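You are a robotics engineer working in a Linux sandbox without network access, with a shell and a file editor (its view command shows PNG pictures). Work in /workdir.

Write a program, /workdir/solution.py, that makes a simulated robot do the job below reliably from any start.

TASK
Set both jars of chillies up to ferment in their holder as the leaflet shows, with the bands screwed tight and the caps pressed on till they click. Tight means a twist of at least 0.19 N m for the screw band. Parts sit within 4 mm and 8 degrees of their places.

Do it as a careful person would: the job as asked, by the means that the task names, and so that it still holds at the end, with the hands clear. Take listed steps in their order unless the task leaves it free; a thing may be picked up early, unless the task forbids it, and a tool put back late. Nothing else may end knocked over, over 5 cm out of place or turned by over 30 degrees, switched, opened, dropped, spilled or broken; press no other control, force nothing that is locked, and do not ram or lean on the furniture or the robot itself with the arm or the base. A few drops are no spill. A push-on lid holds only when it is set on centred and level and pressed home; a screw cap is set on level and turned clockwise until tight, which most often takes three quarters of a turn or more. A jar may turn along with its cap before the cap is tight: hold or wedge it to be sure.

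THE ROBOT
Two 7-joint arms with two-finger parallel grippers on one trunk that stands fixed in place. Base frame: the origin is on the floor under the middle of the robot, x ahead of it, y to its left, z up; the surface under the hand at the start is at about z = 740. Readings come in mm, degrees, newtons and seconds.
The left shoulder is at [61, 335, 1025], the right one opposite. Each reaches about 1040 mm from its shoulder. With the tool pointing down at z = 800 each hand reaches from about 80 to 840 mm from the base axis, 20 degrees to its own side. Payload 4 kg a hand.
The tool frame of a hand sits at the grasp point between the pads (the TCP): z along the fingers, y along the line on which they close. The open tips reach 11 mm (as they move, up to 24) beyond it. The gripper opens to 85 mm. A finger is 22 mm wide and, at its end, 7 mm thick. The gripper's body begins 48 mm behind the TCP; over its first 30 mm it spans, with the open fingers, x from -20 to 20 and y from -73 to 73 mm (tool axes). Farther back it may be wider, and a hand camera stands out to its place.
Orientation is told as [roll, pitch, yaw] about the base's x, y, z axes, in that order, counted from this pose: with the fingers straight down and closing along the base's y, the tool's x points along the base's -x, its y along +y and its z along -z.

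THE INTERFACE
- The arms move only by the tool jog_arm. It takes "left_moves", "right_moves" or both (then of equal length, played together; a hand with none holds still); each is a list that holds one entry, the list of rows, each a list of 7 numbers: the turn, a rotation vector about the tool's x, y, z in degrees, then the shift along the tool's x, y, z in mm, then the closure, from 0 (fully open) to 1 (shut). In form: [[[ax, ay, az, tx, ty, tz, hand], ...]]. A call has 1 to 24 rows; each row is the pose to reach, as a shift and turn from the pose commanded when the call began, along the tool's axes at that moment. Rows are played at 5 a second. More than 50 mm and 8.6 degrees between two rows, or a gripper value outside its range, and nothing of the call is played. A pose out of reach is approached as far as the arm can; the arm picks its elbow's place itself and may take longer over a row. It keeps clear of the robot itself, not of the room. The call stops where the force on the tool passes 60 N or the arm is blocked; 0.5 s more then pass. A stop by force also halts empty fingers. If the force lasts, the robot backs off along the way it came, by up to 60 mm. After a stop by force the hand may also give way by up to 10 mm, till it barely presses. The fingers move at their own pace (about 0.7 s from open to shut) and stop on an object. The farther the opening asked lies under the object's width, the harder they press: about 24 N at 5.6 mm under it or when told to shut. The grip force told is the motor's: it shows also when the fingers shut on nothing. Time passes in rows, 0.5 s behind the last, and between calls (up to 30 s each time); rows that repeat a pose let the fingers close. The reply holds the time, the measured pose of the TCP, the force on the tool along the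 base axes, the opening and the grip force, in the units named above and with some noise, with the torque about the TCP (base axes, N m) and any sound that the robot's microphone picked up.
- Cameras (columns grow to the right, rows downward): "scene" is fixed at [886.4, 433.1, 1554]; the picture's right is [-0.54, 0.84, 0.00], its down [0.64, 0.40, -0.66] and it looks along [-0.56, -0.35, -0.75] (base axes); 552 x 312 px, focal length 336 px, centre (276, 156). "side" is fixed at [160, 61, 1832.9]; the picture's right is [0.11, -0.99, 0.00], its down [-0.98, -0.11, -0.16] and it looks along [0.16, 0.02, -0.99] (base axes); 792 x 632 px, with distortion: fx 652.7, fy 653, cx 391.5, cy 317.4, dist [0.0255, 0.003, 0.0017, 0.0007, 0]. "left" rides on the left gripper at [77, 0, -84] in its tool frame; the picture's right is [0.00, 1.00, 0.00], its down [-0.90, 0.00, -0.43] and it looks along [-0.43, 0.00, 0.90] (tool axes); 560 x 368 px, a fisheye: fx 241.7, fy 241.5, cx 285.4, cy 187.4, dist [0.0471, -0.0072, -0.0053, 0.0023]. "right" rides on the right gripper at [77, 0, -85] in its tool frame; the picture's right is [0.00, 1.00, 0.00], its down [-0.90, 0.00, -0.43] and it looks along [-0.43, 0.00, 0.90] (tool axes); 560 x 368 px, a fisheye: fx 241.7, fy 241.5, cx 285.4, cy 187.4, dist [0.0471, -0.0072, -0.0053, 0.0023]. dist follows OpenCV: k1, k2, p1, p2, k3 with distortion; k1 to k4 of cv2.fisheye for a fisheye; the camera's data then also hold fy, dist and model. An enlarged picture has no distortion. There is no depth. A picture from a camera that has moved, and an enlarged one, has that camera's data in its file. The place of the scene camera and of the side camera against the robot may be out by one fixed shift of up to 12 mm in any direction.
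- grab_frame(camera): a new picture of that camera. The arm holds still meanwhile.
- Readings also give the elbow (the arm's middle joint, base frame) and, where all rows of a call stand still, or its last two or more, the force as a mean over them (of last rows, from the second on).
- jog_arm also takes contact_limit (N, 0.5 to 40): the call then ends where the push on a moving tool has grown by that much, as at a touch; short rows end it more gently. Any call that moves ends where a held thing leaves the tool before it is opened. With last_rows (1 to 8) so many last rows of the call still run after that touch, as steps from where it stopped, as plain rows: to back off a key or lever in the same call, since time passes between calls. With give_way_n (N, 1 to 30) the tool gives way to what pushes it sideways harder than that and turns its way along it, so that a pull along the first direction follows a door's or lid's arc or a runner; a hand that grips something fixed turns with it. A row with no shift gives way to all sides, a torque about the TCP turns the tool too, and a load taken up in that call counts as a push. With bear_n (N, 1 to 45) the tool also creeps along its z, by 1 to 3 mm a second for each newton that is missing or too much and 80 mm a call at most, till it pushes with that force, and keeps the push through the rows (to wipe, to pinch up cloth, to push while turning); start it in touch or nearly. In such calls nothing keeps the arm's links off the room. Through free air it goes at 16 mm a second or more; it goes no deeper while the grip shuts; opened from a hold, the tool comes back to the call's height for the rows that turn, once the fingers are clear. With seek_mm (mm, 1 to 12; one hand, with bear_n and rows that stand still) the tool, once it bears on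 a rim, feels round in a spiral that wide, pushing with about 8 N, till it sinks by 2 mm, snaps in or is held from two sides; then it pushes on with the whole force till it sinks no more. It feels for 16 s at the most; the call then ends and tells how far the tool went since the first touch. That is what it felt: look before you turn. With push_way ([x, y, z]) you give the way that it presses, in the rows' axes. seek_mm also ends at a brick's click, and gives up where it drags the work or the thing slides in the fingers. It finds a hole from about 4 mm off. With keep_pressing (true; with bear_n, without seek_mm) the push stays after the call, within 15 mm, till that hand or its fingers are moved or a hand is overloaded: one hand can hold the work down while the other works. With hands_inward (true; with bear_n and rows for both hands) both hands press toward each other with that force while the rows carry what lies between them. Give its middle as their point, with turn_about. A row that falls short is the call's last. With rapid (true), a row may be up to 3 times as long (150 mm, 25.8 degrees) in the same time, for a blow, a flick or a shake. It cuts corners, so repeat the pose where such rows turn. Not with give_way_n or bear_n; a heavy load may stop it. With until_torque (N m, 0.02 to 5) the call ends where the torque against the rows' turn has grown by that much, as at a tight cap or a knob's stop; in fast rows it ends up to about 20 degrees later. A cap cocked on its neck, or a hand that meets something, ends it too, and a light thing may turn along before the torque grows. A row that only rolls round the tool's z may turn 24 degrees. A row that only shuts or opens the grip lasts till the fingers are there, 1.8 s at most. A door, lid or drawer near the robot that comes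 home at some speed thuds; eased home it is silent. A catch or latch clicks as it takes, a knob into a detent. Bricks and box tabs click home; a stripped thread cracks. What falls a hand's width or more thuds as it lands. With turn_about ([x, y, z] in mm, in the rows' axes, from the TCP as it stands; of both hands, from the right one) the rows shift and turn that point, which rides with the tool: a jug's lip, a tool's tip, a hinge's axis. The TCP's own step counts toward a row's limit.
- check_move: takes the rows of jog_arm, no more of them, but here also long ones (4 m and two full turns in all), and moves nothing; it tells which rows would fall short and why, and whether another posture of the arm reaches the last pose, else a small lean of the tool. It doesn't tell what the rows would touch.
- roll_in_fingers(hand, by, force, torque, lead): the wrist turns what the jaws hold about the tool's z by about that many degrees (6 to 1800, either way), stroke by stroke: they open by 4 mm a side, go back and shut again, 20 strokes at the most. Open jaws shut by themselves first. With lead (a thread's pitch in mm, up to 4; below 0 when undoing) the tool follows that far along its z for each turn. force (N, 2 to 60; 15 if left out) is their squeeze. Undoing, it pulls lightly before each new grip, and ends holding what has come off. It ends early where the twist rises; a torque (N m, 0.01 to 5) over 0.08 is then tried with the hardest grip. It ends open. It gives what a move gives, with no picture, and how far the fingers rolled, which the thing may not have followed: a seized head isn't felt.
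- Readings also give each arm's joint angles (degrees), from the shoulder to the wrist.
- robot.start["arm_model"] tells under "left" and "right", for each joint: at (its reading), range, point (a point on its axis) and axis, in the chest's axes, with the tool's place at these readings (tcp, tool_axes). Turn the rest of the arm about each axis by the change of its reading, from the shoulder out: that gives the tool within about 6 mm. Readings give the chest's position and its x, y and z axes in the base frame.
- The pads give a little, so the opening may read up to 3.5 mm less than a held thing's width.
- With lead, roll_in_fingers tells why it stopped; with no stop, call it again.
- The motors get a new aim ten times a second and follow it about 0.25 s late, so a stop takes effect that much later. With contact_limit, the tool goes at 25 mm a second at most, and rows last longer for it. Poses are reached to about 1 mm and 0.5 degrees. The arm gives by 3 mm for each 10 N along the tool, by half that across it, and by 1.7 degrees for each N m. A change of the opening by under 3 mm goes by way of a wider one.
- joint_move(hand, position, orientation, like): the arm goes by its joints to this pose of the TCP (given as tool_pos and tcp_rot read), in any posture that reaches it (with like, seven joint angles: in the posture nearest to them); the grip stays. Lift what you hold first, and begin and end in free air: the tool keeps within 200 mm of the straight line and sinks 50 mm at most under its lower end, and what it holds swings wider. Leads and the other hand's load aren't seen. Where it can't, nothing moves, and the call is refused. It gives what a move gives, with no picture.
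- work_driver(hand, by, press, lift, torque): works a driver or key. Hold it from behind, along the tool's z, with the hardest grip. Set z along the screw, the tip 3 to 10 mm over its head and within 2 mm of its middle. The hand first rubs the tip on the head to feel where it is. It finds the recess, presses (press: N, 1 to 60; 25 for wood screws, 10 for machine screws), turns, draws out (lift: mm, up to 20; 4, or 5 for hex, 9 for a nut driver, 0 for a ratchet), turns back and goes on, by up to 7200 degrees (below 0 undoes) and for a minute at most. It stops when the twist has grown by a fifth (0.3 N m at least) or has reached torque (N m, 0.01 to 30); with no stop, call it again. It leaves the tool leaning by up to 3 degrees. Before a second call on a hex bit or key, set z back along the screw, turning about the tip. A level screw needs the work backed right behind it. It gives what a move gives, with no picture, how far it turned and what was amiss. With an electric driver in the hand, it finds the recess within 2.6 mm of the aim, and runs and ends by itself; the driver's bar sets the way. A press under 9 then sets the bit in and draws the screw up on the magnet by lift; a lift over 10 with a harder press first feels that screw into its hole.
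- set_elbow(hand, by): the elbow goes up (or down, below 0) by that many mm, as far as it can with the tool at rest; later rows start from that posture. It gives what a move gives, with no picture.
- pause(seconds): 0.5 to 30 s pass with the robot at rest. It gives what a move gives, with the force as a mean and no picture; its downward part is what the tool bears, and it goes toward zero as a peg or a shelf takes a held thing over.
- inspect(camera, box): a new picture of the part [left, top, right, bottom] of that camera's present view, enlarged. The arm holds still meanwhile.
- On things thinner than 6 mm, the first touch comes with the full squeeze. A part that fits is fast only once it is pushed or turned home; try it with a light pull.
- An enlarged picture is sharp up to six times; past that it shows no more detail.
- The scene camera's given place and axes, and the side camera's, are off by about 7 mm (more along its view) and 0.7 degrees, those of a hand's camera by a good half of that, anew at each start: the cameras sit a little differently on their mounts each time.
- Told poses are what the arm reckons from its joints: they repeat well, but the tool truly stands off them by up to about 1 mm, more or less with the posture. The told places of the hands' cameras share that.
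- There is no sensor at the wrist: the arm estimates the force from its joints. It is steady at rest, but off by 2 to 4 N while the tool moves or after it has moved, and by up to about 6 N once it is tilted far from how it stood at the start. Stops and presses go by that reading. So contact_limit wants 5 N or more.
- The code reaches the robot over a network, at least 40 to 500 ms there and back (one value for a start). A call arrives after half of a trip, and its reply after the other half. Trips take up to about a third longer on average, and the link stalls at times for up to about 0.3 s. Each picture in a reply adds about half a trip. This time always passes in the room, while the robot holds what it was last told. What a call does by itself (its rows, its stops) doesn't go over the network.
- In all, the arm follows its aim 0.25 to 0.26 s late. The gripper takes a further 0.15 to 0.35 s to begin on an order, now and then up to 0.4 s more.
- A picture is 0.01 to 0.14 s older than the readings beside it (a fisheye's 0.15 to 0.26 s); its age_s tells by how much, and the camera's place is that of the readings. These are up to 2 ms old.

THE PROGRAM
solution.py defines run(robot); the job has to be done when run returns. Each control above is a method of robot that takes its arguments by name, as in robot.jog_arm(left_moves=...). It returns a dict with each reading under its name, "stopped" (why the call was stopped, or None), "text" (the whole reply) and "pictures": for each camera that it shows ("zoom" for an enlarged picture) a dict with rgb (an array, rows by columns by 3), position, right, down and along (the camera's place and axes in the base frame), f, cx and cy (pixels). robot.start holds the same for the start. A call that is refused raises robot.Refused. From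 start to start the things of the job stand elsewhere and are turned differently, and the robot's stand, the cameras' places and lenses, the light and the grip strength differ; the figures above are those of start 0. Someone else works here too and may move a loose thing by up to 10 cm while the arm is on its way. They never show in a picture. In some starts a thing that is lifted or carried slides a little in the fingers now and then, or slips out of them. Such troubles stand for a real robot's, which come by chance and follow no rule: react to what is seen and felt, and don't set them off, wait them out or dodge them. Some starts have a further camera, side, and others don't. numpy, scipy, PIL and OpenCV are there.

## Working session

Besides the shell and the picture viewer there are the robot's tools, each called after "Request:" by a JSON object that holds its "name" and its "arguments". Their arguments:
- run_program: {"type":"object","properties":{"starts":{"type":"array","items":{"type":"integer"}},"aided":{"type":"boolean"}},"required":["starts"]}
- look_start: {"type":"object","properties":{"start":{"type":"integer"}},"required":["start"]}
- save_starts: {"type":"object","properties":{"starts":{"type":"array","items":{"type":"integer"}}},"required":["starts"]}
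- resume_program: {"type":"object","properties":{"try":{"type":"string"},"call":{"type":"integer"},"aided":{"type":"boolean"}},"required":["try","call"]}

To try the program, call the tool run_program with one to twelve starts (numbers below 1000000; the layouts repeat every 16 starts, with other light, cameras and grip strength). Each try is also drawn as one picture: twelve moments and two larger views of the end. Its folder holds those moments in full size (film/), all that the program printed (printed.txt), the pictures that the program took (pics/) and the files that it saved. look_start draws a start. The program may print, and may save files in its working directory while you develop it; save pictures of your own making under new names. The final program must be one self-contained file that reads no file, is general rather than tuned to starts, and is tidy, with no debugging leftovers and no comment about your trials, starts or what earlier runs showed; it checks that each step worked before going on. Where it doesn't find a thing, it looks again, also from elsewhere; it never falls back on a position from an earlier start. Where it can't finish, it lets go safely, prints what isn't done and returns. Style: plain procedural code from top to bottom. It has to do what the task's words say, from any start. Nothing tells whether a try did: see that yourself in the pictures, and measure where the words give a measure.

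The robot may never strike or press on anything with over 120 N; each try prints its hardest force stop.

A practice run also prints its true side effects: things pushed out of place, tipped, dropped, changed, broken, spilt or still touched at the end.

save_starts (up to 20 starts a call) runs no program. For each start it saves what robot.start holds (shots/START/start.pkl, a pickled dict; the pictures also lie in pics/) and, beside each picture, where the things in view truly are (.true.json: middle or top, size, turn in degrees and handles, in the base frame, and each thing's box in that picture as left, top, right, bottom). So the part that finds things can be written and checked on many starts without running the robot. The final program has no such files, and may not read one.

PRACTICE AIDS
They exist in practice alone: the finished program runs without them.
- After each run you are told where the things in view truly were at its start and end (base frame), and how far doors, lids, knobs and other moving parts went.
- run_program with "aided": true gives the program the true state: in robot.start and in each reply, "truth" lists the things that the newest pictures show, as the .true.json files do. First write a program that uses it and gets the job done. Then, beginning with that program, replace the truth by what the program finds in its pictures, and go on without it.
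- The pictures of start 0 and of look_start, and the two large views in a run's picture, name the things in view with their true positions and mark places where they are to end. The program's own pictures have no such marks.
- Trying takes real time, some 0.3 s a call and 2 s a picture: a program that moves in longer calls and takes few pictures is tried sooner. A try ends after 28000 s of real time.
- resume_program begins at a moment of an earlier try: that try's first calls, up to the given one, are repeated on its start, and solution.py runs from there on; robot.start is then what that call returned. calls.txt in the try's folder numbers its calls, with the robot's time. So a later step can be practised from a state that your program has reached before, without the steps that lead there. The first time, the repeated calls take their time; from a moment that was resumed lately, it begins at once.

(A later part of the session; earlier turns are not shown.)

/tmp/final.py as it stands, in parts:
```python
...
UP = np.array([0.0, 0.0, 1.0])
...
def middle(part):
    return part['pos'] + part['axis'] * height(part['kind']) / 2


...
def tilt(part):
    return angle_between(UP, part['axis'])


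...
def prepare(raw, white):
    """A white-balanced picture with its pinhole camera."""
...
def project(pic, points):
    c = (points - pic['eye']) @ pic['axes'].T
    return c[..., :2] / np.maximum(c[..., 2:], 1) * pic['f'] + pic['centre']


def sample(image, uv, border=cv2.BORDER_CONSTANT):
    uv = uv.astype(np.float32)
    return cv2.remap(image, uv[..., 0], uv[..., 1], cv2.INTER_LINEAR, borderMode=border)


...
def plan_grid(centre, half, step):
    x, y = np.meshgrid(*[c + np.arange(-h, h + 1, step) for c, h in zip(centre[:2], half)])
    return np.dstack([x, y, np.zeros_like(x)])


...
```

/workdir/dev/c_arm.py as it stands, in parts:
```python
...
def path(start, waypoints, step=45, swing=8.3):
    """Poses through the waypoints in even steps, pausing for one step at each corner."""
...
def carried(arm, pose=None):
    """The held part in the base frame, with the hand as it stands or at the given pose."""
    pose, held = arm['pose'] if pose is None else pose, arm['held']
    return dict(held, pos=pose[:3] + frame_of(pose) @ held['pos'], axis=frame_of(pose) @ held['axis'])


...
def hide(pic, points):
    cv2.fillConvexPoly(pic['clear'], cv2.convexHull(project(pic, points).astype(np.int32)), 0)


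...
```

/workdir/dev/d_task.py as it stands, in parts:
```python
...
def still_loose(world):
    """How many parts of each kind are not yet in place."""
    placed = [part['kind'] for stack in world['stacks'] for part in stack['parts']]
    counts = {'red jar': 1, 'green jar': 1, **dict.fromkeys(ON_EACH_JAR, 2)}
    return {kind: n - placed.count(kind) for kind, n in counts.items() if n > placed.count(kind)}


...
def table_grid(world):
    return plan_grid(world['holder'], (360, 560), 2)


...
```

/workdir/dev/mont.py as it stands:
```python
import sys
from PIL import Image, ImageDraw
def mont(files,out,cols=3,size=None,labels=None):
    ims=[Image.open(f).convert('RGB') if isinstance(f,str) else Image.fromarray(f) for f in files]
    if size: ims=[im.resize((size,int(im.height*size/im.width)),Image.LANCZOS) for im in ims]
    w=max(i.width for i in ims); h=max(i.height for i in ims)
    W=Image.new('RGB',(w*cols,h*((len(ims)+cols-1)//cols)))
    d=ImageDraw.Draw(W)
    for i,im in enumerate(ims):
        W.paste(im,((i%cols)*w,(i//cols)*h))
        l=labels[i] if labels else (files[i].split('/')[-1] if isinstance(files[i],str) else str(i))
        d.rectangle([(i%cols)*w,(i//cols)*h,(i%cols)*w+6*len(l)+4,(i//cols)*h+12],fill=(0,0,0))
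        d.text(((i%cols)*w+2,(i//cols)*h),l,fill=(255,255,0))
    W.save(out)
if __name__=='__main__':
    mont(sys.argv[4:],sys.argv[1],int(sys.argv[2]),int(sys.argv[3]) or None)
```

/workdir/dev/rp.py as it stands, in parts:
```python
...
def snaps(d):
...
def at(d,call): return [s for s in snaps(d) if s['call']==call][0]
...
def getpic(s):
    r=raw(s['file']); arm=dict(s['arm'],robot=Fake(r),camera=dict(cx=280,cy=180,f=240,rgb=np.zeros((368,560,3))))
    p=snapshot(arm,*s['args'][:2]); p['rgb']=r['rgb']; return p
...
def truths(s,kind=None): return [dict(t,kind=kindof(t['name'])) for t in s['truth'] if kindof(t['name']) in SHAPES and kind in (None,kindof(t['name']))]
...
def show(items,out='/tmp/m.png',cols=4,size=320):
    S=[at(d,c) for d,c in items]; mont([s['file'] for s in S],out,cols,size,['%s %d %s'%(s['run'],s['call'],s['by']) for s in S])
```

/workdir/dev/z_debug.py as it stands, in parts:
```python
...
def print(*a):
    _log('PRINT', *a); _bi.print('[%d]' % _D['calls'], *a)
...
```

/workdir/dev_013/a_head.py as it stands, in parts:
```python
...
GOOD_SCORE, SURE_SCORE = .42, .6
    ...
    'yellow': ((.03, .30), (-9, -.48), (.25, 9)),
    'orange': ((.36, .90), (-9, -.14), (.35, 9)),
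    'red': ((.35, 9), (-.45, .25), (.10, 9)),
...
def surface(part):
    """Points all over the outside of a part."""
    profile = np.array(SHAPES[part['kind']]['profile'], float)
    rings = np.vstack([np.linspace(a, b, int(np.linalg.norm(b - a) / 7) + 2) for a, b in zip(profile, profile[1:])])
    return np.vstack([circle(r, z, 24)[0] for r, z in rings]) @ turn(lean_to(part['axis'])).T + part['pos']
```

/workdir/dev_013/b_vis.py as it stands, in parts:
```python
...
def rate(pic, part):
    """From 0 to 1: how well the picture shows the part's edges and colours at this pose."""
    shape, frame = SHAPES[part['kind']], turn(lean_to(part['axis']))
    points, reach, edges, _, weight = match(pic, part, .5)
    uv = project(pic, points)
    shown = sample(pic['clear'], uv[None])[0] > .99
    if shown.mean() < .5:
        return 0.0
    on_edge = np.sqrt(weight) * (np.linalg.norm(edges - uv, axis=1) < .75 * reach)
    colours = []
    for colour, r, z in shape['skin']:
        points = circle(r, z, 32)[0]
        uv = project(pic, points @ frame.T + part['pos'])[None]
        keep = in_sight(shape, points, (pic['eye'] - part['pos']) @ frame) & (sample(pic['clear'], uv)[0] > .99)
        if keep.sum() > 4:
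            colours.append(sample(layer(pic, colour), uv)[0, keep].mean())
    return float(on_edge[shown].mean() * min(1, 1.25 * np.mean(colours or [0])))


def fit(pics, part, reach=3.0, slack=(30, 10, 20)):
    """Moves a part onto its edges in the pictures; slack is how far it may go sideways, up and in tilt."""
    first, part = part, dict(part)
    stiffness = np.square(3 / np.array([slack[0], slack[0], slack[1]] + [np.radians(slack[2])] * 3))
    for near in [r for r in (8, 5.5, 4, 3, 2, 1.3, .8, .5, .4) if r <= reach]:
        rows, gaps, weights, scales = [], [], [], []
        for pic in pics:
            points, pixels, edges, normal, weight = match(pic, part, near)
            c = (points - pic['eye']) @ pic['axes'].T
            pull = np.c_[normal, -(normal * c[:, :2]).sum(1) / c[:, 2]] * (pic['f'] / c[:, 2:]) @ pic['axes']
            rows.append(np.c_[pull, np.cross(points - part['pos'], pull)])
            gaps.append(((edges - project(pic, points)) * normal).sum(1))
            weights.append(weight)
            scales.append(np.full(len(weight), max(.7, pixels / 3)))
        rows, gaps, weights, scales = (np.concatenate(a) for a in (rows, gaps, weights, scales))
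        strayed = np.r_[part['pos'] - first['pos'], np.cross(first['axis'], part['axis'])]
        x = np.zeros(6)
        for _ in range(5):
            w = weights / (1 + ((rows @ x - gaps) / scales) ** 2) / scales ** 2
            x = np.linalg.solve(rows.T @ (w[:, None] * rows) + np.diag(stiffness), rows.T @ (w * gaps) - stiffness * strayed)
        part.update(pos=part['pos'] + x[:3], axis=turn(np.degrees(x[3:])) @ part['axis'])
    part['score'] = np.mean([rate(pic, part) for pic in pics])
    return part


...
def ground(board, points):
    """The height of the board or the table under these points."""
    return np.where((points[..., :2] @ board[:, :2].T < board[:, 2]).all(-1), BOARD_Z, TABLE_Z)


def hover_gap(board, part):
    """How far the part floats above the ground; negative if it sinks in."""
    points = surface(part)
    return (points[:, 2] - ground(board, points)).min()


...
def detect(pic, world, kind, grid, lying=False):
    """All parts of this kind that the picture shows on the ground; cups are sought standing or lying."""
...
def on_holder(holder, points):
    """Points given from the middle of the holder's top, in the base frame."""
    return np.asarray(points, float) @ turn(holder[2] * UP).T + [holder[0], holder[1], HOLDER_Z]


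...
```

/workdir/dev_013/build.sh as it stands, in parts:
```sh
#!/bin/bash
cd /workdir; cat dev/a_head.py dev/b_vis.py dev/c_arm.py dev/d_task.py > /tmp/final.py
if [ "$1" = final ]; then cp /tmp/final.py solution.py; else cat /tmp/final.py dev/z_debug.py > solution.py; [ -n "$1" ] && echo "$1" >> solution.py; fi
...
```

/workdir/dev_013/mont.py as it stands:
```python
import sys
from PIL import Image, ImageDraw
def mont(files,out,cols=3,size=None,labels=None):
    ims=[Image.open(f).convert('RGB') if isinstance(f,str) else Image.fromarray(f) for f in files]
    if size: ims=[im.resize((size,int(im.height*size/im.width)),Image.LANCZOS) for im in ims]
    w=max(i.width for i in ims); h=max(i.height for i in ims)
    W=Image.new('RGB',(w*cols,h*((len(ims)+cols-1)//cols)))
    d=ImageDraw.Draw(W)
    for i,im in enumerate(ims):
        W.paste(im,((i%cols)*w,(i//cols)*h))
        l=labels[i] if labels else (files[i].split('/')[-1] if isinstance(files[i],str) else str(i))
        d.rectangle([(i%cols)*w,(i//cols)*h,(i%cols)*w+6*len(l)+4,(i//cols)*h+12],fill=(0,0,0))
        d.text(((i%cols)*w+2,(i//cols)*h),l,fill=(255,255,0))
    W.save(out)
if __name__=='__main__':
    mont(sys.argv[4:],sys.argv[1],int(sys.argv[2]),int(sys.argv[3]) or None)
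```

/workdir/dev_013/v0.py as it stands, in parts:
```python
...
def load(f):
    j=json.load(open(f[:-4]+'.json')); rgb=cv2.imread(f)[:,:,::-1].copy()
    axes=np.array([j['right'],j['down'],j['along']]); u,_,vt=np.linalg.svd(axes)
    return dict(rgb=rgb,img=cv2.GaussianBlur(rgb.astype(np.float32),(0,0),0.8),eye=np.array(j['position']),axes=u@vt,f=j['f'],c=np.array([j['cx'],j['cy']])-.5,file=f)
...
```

View /tmp/m.png

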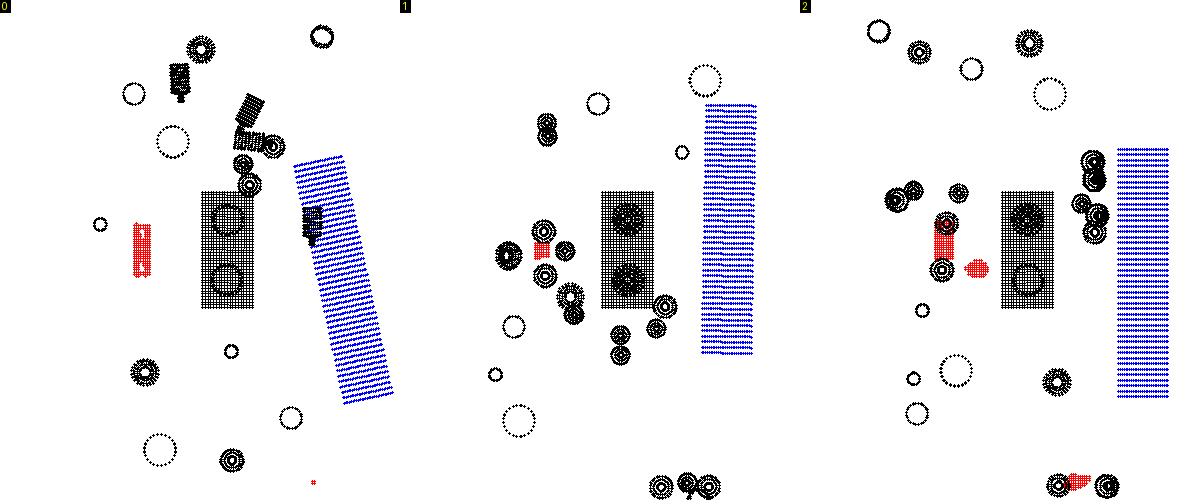

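```bash
cd /workdir && cat > dev/L.sh <<'EOF'
#!/bin/bash
# L.sh run from to [width]
awk -v a=$2 -v b=$3 '$1>=a && $1<=b' /workdir/runs/$1/log.txt | grep -v "  prior\|  loose\|^.\{12\}      [a-z]\|  holder" | sed 's/  */ /g; s/np.float64//g; s/array//g; s/stopped in row/STOP/; s/contact_limit/cl/' | cut -c1-${4:-165}
EOF
chmod +x dev/L.sh; dev/L.sh 014_start106 355 374 230; echo; dev/L.sh 014_start104 412 428;  echo; dev/L.sh 014_start105 438 450
```

```text
 355 582.5 mv l [ 493.1 372.7 862.9 -265.1 0.3 -0.1] e [ 0.3 -0.1 0.7] F [1.0, 1.3, 0.7] Tz -0.05 w 46.1 
 358 589.1 mv l [486.3 454.6 864.3 -85.1 -0.2 -0. ] e [0.3 0.4 0.6] F [0.9, -1.7, 1.1] Tz -0.2 w 46.1 
 359 589.1 closed end [-0.1 1. 0. ]
 360 589.1 grasp (([488.2, 427.7, 767.3, -85.2, -12.6, -1.1, 0. ]), 40) cpu 0.1
 361 591.3 mv l [487.7 442.9 858.1 -85.4 -12.3 -1. ] e [0.7 1. 0.1] F [0.2, 0.4, 1.2] Tz 0.03 w 40.1 
 363 591.3 PRINT red jar: the bell is not where it was
 364 593.0 mv l [487.9 442.1 898.9 -85.4 -12.3 -1.1] e [0.9 0.2 0.9] F [-0.1, 0.2, -0.8] Tz -0.03 w 40.1 
 366 599.9 mv l [ 495.4 347.6 872.3 -268.2 0. -0. ] e [0.1 0.4 0.1] F [0.1, -1.4, 1.7] Tz -0.03 w 40.1 
 369 606.5 mv l [492.5 429.4 874.3 -88. -0.3 -0. ] e [-0.2 0.6 0.4] F [1.0, 0.1, -0.3] Tz -0.08 w 40.1 
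 370 606.5 closed end [-0. 1. 0.]
 371 606.5 grasp (([493.3, 410.3, 772.7, -88.2, -47.2, -1.5, 0. ]), 40) cpu 0.1
 372 608.6 PRINT red jar: the left arm was stopped
 373 609.6 PRINT While getting clear: the left arm was stopped

 412 686.9 CHECK right hand would fall short: row 19, 20, 21, 22, 23, 24 (row 19: the arm would meet the robot's body; short by 1.0 mm and 10.0 degrees; no clear pos
 413 686.9 CHECK right hand would fall short: row 18, 19, 20, 21, 22, 23, 24 (row 18: the arm would meet the robot's body; short by 1.0 mm and 9.0 degrees; no clear 
 414 686.9 CHECK right hand would fall short: row 17, 18, 19, 20, 21, 22, 23, 24 (row 17: the arm would meet the robot's body; short by 1.0 mm and 15.0 degrees; no c
 415 686.9 grasp (([ 250.9, -118.8, 774.7, -180.1, -0. , -13.7, 0. ]), 57) cpu 0.4
 416 691.9 mv r [ 245.1 -119.7 798.6 -180.2 0.1 -13.7] e [ 0.2 -1. -0.6] F [-0.6, -2.0, 1.5] Tz 0.11 w 57.6 
 418 694.4 mv r [ 250.7 -118.6 773.9 -180.2 0.1 -13.7] e [-0.2 0.2 -0.8] F [-0.8, 1.7, 2.2] Tz 0.03 w 57.6 {'cl': 8} 
 419 696.1 mv r [ 250.4 -118.8 773.8 -180.2 0.1 -13.7] e F [-0.3, 1.9, 2.5] Tz -0.03 w 38.7 
 420 697.2 mv r [ 250.3 -118.9 804.3 -180.3 0. -13.7] e [-0.5 -0.2 -0.2] F [-1.0, 0.7, 0.2] Tz -0.03 w 38.7 
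 421 700.9 mv r [ 432.6 -44.6 997.8 -179.9 -0.2 -0.2] e [-0. 0.2 -0.3] F [-0.2, -1.0, 1.3] Tz -0.11 w 38.7 
 422 700.9 HELD cap [434.4 -44.8 974.6] tilt 13.8 score 0.98 | err [1. 0.4 2.5] tilt 13 yaw 60.0 tool [ 1.7 0.1 23.2] [-13.4 -0.9]
 423 700.9 TARGET [470.5 -43.7] pocket [470.6 -44.8]
 423 700.9 PRINT green jar: the cap cannot be turned upright
 424 702.6 mv r [ 432.6 -44.5 999.8 -179.9 -0.2 -0.2] e [-0. 0.2 -0.2] F [0.4, -0.8, 1.2] Tz -0.13 w 38.7 
 426 706.4 mv r [ 423.7 -178.4 797.9 -156.6 -4.7 12.9] e [-0.2 0.1 -0. ] F [-0.6, 0.8, -0.2] Tz -0.01 w 38.7 
 427 706.4 HELD cap [ 420.1 -179.6 775. ] tilt 0.4 score 0.94 | err [1.1 0.4 2. ] tilt 1 yaw 79.0 tool [ 1.7 -0. 23.2] [-13.2 -1. ]
 428 708.0 mv r [ 424.8 -178.6 782.6 -156.5 -4.4 12.5] e [ 0.9 0.1 -0.3] F [0.0, 0.7, 0.0] Tz 0.17 w 38.7 

 438 661.4 CLOSE cap [461.9 264.7 750.8] tilt 1.2 score 1.00 | err [-0.2 -0.2 0.8] tilt 0 yaw -115.0 cpu 0.1
 439 661.4 grasp (([ 461.9, 264.7, 775.5, -210. , 0. , -0. , 0. ]), 57) cpu 0.1
 440 663.5 mv l [ 460.8 264.7 797.8 -210.1 0.1 0.1] e [-1.1 -0. 0.1] F [-0.8, 0.1, -0.6] Tz 0.05 w 56.7 
 442 665.6 mv l [ 462.3 265.2 775. -210. 0. 0.1] e [ 0.4 0.5 -0.5] F [-0.9, -0.9, 0.3] Tz 0.1 w 56.7 {'cl': 8} 
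 443 667.5 mv l [ 462.3 265.1 775.3 -210.1 0.1 0.1] e F [-0.5, -0.5, 0.5] Tz 0.07 w 38.7 
 444 668.5 mv l [ 461.7 265.3 805.2 -210.1 0. -0. ] e [-0.3 0.5 -0.1] F [-0.5, 0.8, -1.6] Tz -0.07 w 38.7 
 445 671.9 mv l [ 481. 114.3 994.6 -180. 0. -0.2] e [-0.8 -0.4 0.3] F [-1.3, 0.7, -0.4] Tz -0.06 w 38.7 
 446 671.9 HELD cap [480.4 113.9 971.1] tilt 24.0 score 0.51 | err [ 1.9 -0.1 1.5] tilt 0 yaw -85.0 tool [-0.6 0.4 23.5] [23.4 0.8]
 447 671.9 TARGET [519.4 115.3] pocket [519.8 114.7]
 447 671.9 PRINT red jar: the cap cannot be turned upright
 448 673.1 mv l [ 480.8 114.6 999.8 -180. -0. -0.2] e [-0.7 -0. -0.2] F [-0.5, 0.9, -1.9] Tz -0.03 w 38.7 
```

```bash
cd /workdir && grep -h "CHECK" runs/014_start*/log.txt | sed 's/  */ /g' | cut -c1-420 | awk 'NR%4==1' | head -6; cat > /tmp/t.py <<'EOF'
exec(open('/workdir/dev/rp.py').read())
show([('014_start106',362),('014_start106',363),('014_start105',446),('014_start104',349),('014_start106',309),('014_start109',241),('014_start108',65),('014_start108',70)],cols=4,size=320)
for d,c in (('014_start106',363),('014_start104',349),('014_start106',309),('014_start109',241),('014_start108',65)):
    s=at(d,c); print(d,c,s['by'],s['args'],[(t['kind'],t['centre'],t['tilt']) for t in truths(s)])
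EOF
python3 /tmp/t.py; sed -n 369,376p runs/014_start106/calls.txt; python3 - <<'EOF'
import pickle
a,w=pickle.load(open('/workdir/runs/014_start106/state_354.pkl','rb')) if 0 else (0,0)
EOF
ls runs/014_start106/*.pkl | tr '\n' ' '
```

```text
 119 172.7 CHECK left hand would fall short: row 10, 11, 12, 13, 14 (row 10: joint 4 at its end (1 is at the shoulder); short by 21.0 mm and 0.0 degrees; no clear posture reaches the last pose from here; it does with the tool turned by [0.0, 15.0, 0.0] degrees about the base axes)
 123 172.7 CHECK left hand would fall short: row 11, 12, 13, 14, 15 (row 11: joint 4 at its end (1 is at the shoulder); short by 19.0 mm and 0.0 degrees; no clear posture reaches the last pose from here; it does with the tool turned by [4.0, 15.0, 1.0] degrees about the base axes)
 127 172.7 CHECK left hand would fall short: row 16, 17, 18, 19, 20 (row 16: joint 4 at its end (1 is at the shoulder); short by 21.0 mm and 0.0 degrees; no clear posture reaches the last pose from here; it does with the tool turned by [14.0, 4.0, 4.0] degrees about the base axes)
 131 172.7 CHECK left hand would fall short: row 21, 22, 23, 24 (row 21: joint 4 at its end (1 is at the shoulder); short by 28.0 mm and 0.0 degrees; no clear posture reaches the last pose from here; it does with the tool turned by [0.0, 15.0, 0.0] degrees about the base axes)
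 136 174.9 CHECK left hand would fall short: row 10, 11, 12, 13, 14 (row 10: joint 4 at its end (1 is at the shoulder); short by 21.0 mm and 0.0 degrees; no clear posture reaches the last pose from here; it does with the tool turned by [-4.0, 14.0, -1.0] degrees about the base axes)
 140 174.9 CHECK left hand would fall short: row 13, 14, 15, 16, 17 (row 13: joint 4 at its end (1 is at the shoulder); short by 20.0 mm and 0.0 degrees; no clear posture reaches the last pose from here; it does with the tool turned by [0.0, 15.0, 0.0] degrees about the base axes)
014_start106 363 look_closely (array([489.43, 413.49, 751.47]), 49.45) [('red jar', [520.0, 65.0, 812.0], 0), ('weight', [520.0, 66.0, 845.0], 0), ('lid', [521.0, 65.0, 868.0], 0), ('cup', [520.0, -44.0, 898.0], 0), ('bell', [490.0, 415.0, 750.0], 89), ('green jar', [520.0, -44.0, 812.0], 0), ('weight', [520.0, -46.0, 845.0], 0), ('lid', [520.0, -44.0, 868.0], 0), ('cup', [521.0, 65.0, 898.0], 0), ('bell', [438.0, -211.0, 768.0], 0), ('band', [520.0, 65.0, 860.0], 0), ('cap', [333.0, 345.0, 756.0], 0), ('band', [520.0, -44.0, 860.0], 0), ('cap', [299.0, -85.0, 752.0], 20)]
014_start104 349 look_closely (array([346.17, 181.96, 767.62]), 49.45) [('red jar', [471.0, 66.0, 812.0], 0), ('weight', [472.0, 66.0, 845.0], 0), ('lid', [471.0, 66.0, 868.0], 0), ('cup', [471.0, -44.0, 898.0], 0), ('bell', [346.0, 184.0, 768.0], 0), ('green jar', [470.0, -44.0, 812.0], 0), ('weight', [471.0, -44.0, 845.0], 0), ('lid', [470.0, -44.0, 868.0], 0), ('cup', [471.0, 66.0, 898.0], 0), ('bell', [564.0, 81.0, 768.0], 0), ('band', [471.0, 66.0, 860.0], 0), ('cap', [375.0, 59.0, 756.0], 0), ('band', [470.0, -44.0, 860.0], 0), ('cap', [255.0, -119.0, 754.0], 27)]
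014_start106 309 look_closely (array([ 301.22, -216.76,  773.08]), 67.0) [('red jar', [520.0, 65.0, 812.0], 0), ('weight', [520.0, 66.0, 845.0], 0), ('lid', [520.0, 65.0, 868.0], 0), ('cup', [303.0, -220.0, 773.0], 0), ('bell', [490.0, 415.0, 750.0], 89), ('green jar', [520.0, -44.0, 812.0], 0), ('weight', [519.0, -46.0, 845.0], 0), ('lid', [520.0, -44.0, 868.0], 0), ('cup', [281.0, -143.0, 773.0], 0), ('bell', [438.0, -211.0, 768.0], 0), ('band', [520.0, 65.0, 860.0], 0), ('cap', [333.0, 345.0, 756.0], 0), ('band', [520.0, -44.0, 860.0], 0), ('cap', [299.0, -85.0, 752.0], 20)]
014_start109 241 look_closely (array([296.05, 129.14, 754.13]), 48.15) [('red jar', [520.0, 216.0, 812.0], 0), ('weight', [518.0, 215.0, 845.0], 0), ('lid', [520.0, 216.0, 868.0], 0), ('cup', [400.0, 141.0, 783.0], 0), ('bell', [608.0, 181.0, 768.0], 0), ('green jar', [520.0, 105.0, 812.0], 0), ('weight', [519.0, 105.0, 845.0], 0), ('lid', [520.0, 105.0, 868.0], 0), ('cup', [360.0, -54.0, 783.0], 0), ('bell', [533.0, -193.0, 768.0], 0), ('band', [520.0, 216.0, 860.0], 0), ('cap', [312.0, 302.0, 756.0], 0), ('band', [296.0, 130.0, 755.0], 14), ('cap', [319.0, 48.0, 756.0], 0)]
014_start108 65 take (array([592.75, 181.73, 798.27]), 84.55) [('red jar', [628.0, 264.0, 800.0], 0), ('weight', [571.0, 398.0, 761.0], 29), ('lid', [431.0, 257.0, 762.0], 0), ('cup', [372.0, 111.0, 783.0], 0), ('bell', [364.0, 329.0, 768.0], 0), ('green jar', [571.0, -45.0, 812.0], 0), ('weight', [662.0, -352.0, 763.0], 0), ('lid', [344.0, -134.0, 757.0], 18), ('cup', [486.0, 15.0, 766.0], 90), ('bell', [494.0, -341.0, 768.0], 0), ('band', [511.0, 219.0, 758.0], 0), ('cap', [653.0, 372.0, 756.0], 0), ('band', [563.0, -354.0, 758.0], 0), ('cap', [374.0, -246.0, 756.0], 0)]
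369 606.5 s jog_arm
370 606.6 s inspect
371 606.9 s check_move
372 608.6 s jog_arm
373 609.6 s jog_arm
374 615.1 s jog_arm
375 616.9 s jog_arm
376 617.0 s inspect
runs/014_start106/snaps.pkl runs/014_start106/state_115.pkl runs/014_start106/state_137.pkl runs/014_start106/state_157.pkl runs/014_start106/state_234.pkl runs/014_start106/state_305.pkl runs/014_start106/state_334.pkl runs/014_start106/state_354.pkl runs/014_start106/state_38.pkl runs/014_start106/state_427.pkl runs/014_start106/state_449.pkl runs/014_start106/state_57.pkl runs/014_start106/state_77.pkl runs/014_start106/state_96.pkl 
```

View /tmp/m.png

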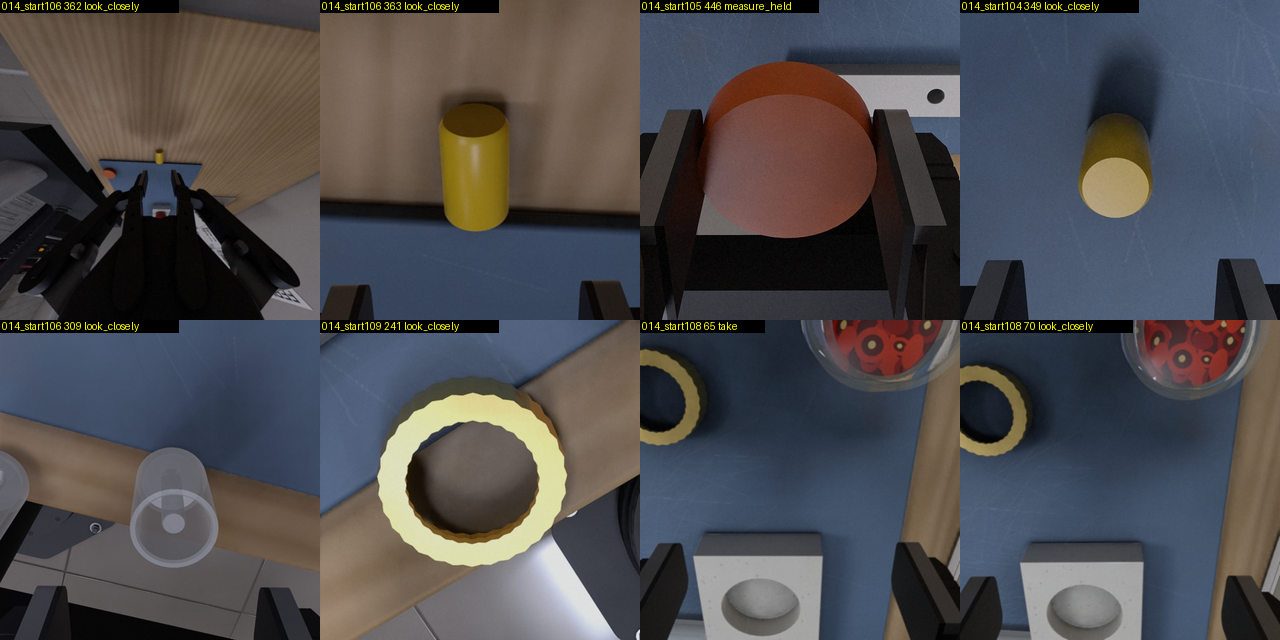

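```bash
cd /workdir && ls runs/014_start106/film; dev/L.sh 014_start106 374 392 200 | grep -v "closed end"; python3 - <<'EOF'
import sys,glob; sys.path.insert(0,'dev')
from mont import mont
F=sorted(glob.glob('runs/014_start106/film/*'))
mont(F[-4:],'/tmp/m.png',2,560)
EOF
```

```text
00_0s.png
01_39s.png
02_65s.png
03_104s.png
04_131s.png
05_188s.png
06_243s.png
07_341s.png
08_421s.png
09_588s.png
10_692s.png
11_771s.png
 375 616.9 mv l [ 495.5 346.5 872.6 -268.3 -0.2 0.1] e [ 0.2 -0.7 0.4] F [0.4, 0.7, 1.5] Tz -0.11 w 40.1 
 378 623.5 mv l [492.6 428.7 874.7 -88.4 -0.3 -0.2] e [-0.1 -0.1 0.8] F [1.1, -0.5, -0.9] Tz -0.08 w 40.1 
 380 623.5 grasp (([493.3, 410.3, 772.7, -88.2, -47.2, -1.5, 0. ]), 40) cpu 0.1
 381 625.6 PRINT red jar: the left arm was stopped
 382 626.6 PRINT While getting clear: the left arm was stopped
 384 633.9 mv l [ 495.3 346.9 873. -268.4 -0. 0.1] e [ 0. -0.3 0.8] F [1.2, -0.9, 1.0] Tz -0.09 w 40.1 
 387 640.5 mv l [492.6 428.4 874.4 -88. -0.2 -0. ] e [-0.1 -0.4 0.5] F [1.0, -1.1, 0.4] Tz -0.18 w 40.1 
 389 640.5 grasp (([493.3, 410.3, 772.7, -88.2, -47.2, -1.5, 0. ]), 40) cpu 0.1
 390 642.6 PRINT red jar: the left arm was stopped
 391 643.9 PRINT While getting clear: the left arm was stopped
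```

View /tmp/m.png

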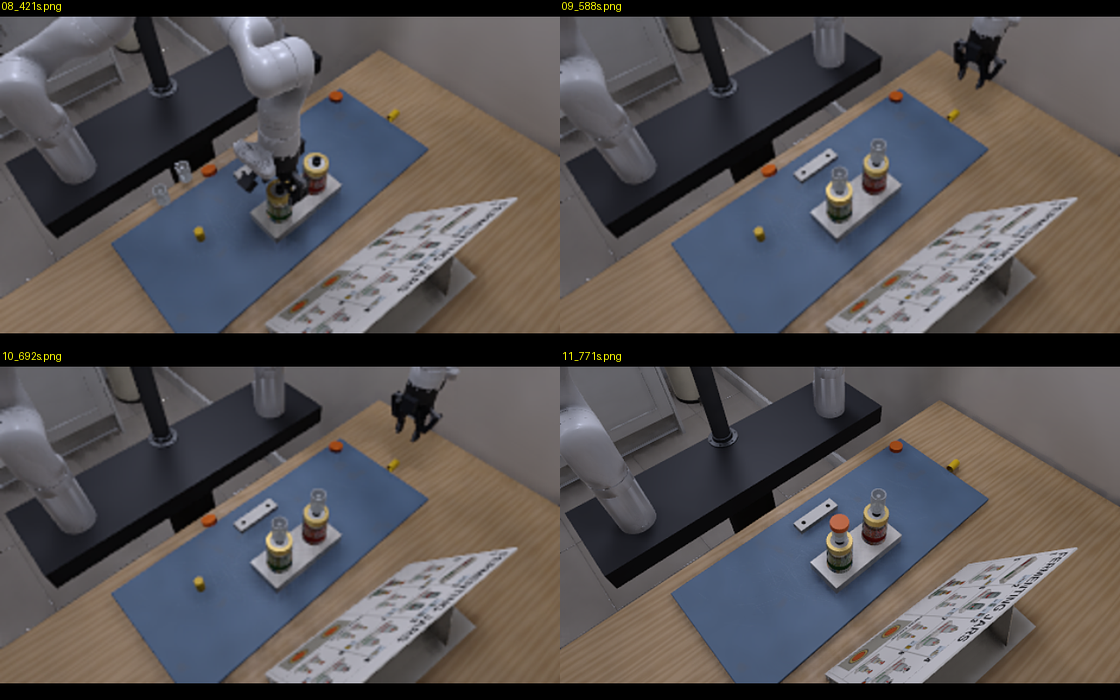

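```bash
cd /workdir && ls shots | tr '\n' ' '; ls shots/10 shots/10/pics; cat > /tmp/t.py <<'EOF'
exec(open('/workdir/dev/rp.py').read())
ims=[];lab=[]
for n in range(16):
    st=pickle.load(open('shots/%d/start.pkl'%n,'rb'))
    p=prepare(st['pictures']['scene'],np.ones(3)*200)
    g=plan_grid((600,0),(500,1100),7)
    im=sample(st['pictures']['scene']['rgb'],project(p,g+740*UP))
    im=np.ascontiguousarray(im.transpose(1,0,2)[::-1,::-1])
    for y in (-800,-600,600,800): cv2.line(im,(int((1100-y)/7),0),(int((1100-y)/7),200),(255,0,0) if abs(y)==600 else (0,255,0),1)
    ims.append(im); lab.append(str(n))
mont(ims,'/tmp/m.png',4,labels=lab)
EOF
python3 /tmp/t.py
```

```text
0 1 10 11 12 13 14 15 2 3 4 5 6 7 8 9 shots/10:
pics
start.pkl

shots/10/pics:
000_left.json
000_left.png
000_left.true.json
000_right.json
000_right.png
000_right.true.json
000_scene.json
000_scene.png
000_scene.true.json
000_side.json
000_side.png
000_side.true.json
```

View /tmp/m.png

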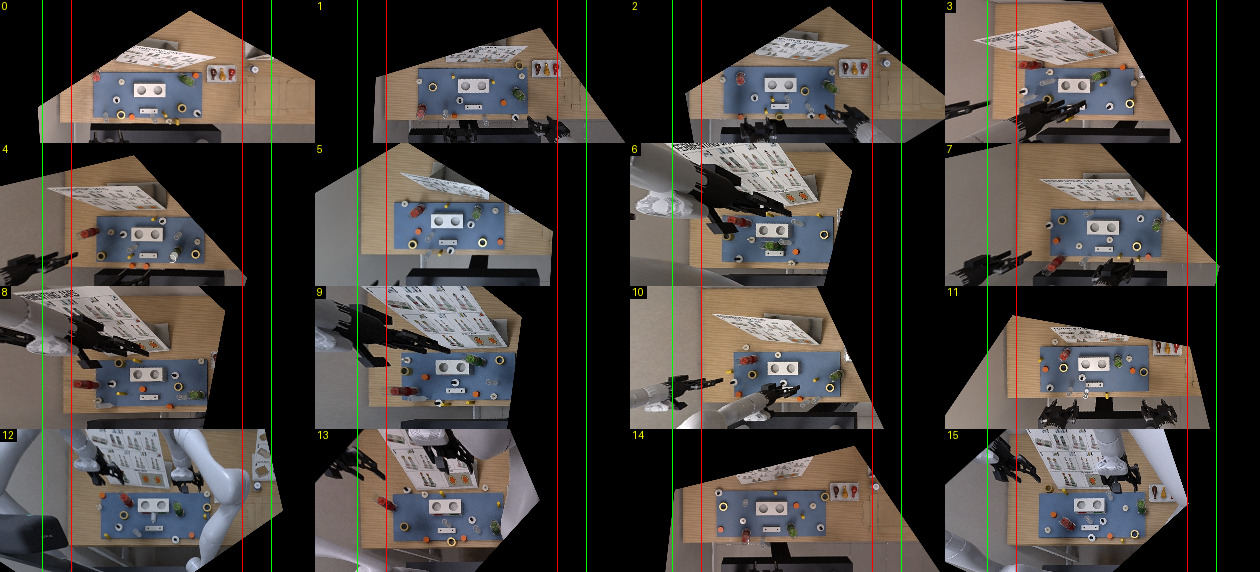

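```bash
cd /workdir && cat > /tmp/t.py <<'EOF'
exec(open('/workdir/dev/rp.py').read())
import re
for d in sorted(glob.glob('/workdir/runs/01[34]_start*')):
    if not os.path.exists(d+'/snaps.pkl'): continue
    o=[]
    for s in snaps(d):
        if s['by']=='measure_held':
            c=carried(s['arm']); T=truths(s,c['kind'])
            if not T: o.append((s['call'],c['kind'],'unseen')); continue
            t=min(T,key=lambda t:np.linalg.norm(middle(c)-t['centre'])); e=t['centre']-middle(c)
            if np.hypot(*e[:2])>3 or abs(e[2])>2.6 or abs(t['tilt']-tilt(c))>3: o.append((s['call'],c['kind'],e.round(1).tolist(),t['tilt'],round(tilt(c))))
    print(d[-8:],o)
EOF
python3 /tmp/t.py; grep -h "PRINT\|CLOSE" runs/014_start105/log.txt | tail -9 | cut -c1-140
```

```text
3_start0 [(409, 'bell', [1.5, -0.3, -0.3], 91, 87)]
_start12 []
_start14 []
3_start3 []
start101 [(433, 'cap', [-3.0, -0.1, 0.3], 0, 0)]
start102 []
start103 []
start104 [(109, 'weight', [-0.9, 0.2, -6.1], 0, 0)]
start105 [(452, 'cap', [1.3, -1.1, -1.9], 24, 0), (476, 'cap', [1.0, -0.7, 0.4], 24, 0)]
start106 []
start107 [(393, 'bell', [0.6, -0.1, -0.9], 77, 72)]
start108 [(334, 'cup', [0.6, 0.1, -1.3], 84, 89)]
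start109 [(258, 'band', [2.1, -0.1, 1.8], 4, 0)]
start110 []
start111 []
_start99 []
 438  661.4   CLOSE cap [461.9 264.7 750.8] tilt 1.2 score 1.00 | err [-0.2 -0.2  0.8] tilt 0 yaw -115.0 cpu 0.1
 447  671.9 PRINT red jar: the cap cannot be turned upright
 461  690.2   CLOSE cap [391.4 199.7 750.6] tilt 1.1 score 1.00 | err [-0.5 -0.3  0.6] tilt 0 yaw 95.0 cpu 0.1
 471  704.3 PRINT red jar: the cap cannot be turned upright
 486  730.2   CLOSE cap [390.9 199.8 751.2] tilt 1.1 score 1.00 | err [ 0.8 -0.3  1.2] tilt 0 yaw 103.0 cpu 0.1
 489  732.3 PRINT red jar: the cap is not where it was
 494  735.5 PRINT red jar: the cap is not where it was
 500  745.9   CLOSE cap [391.9 291.3 751. ] tilt 1.1 score 1.00 | err [-0.1 -0.6  1. ] tilt 0 yaw 104.0 cpu 0.1
 517  770.5 PRINT Both jars are set up.
```

```bash
cd /workdir && python3 - <<'EOF'
def sub(f, a, b, n=1):
    s=open(f).read(); assert s.count(a)==n, (f, a, s.count(a)); open(f,'w').write(s.replace(a,b))
A='dev/a_head.py'; B='dev/b_vis.py'; C='dev/c_arm.py'; T='dev/d_task.py'
sub(A, "'orange': ((.36, .90), (-9, -.14), (.35, 9)),", "'orange': ((.23, .90), (-9, .02), (.25, 9)),")
sub(B, '''    """From 0 to 1: how well the picture shows the part's edges and colours at this pose."""''', '''    """How well the picture shows the part's edges, and its colours, at this pose; each from 0 to 1."""''')
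sub(B, """        return 0.0
    on_edge""", """        return 0.0, 0.0
    on_edge""")
sub(B, "    return float(on_edge[shown].mean() * min(1, 1.25 * np.mean(colours or [0])))", "    return on_edge[shown].mean(), min(1, 1.25 * np.mean(colours or [0]))")
sub(B, """    part['score'] = np.mean([rate(pic, part) for pic in pics])
    return part""", """    edges, colours = np.mean([rate(pic, part) for pic in pics], 0)
    return dict(part, edges=edges, colours=colours, score=edges * (.5 + .5 * colours))""")
sub(B, """    points = surface(part)
    return (points[:, 2] - ground(board, points)).min()""", """    points = surface(part)
    return (points[:, 2] - ground(board - [0, 0, 3], points)).min()""")
EOF
cat > /tmp/t.py <<'EOF'
exec(open('/workdir/dev/rp.py').read())
from multiprocessing import Pool
SURE_SCORE=.4; GOOD_SCORE=.3
def mask_fixed(pic,world):
    hide(pic,on_holder(world['holder'],[[x*46,y*106,z] for x in (-1,1) for y in (-1,1) for z in (0,-30)]))
    for st in world['stacks']:
        for part in st['parts']: hide(pic,surface(part))
def job(d):
    S=snaps(d); W=[s['world'] for s in S if s['world']]
    if not W: return []
    out=[]
    for s in S:
        if s['args'][1]<300 or s['by']=='find_holder': continue
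        w=s['world'] or dict(W[0],stacks=[]); p=getpic(s); mask_fixed(p,w)
        g=table_grid(w) if s['by']=='survey_pictures' else plan_grid(s['args'][0],(140,140),2)
        kinds=still_loose(w)
        c=[x for k in kinds for x in detect(p,w,k,g)]+(detect(p,w,'cup',g,lying=True) if 'cup' in kinds else [])
        out.append((s['run'],s['call'],s['by'],c,truths(s)))
    return out
with Pool(2) as P: R=sum(P.map(job,[d for d in sorted(glob.glob('/workdir/runs/01[34]_start*')) if os.path.exists(d+'/snaps.pkl')]),[])
pickle.dump(R,open('/tmp/cand.pkl','wb')); print(len(R))
EOF
time python3 /tmp/t.py
```

```text
279
real	2m48.425s
user	5m6.040s
sys	0m1.280s
```

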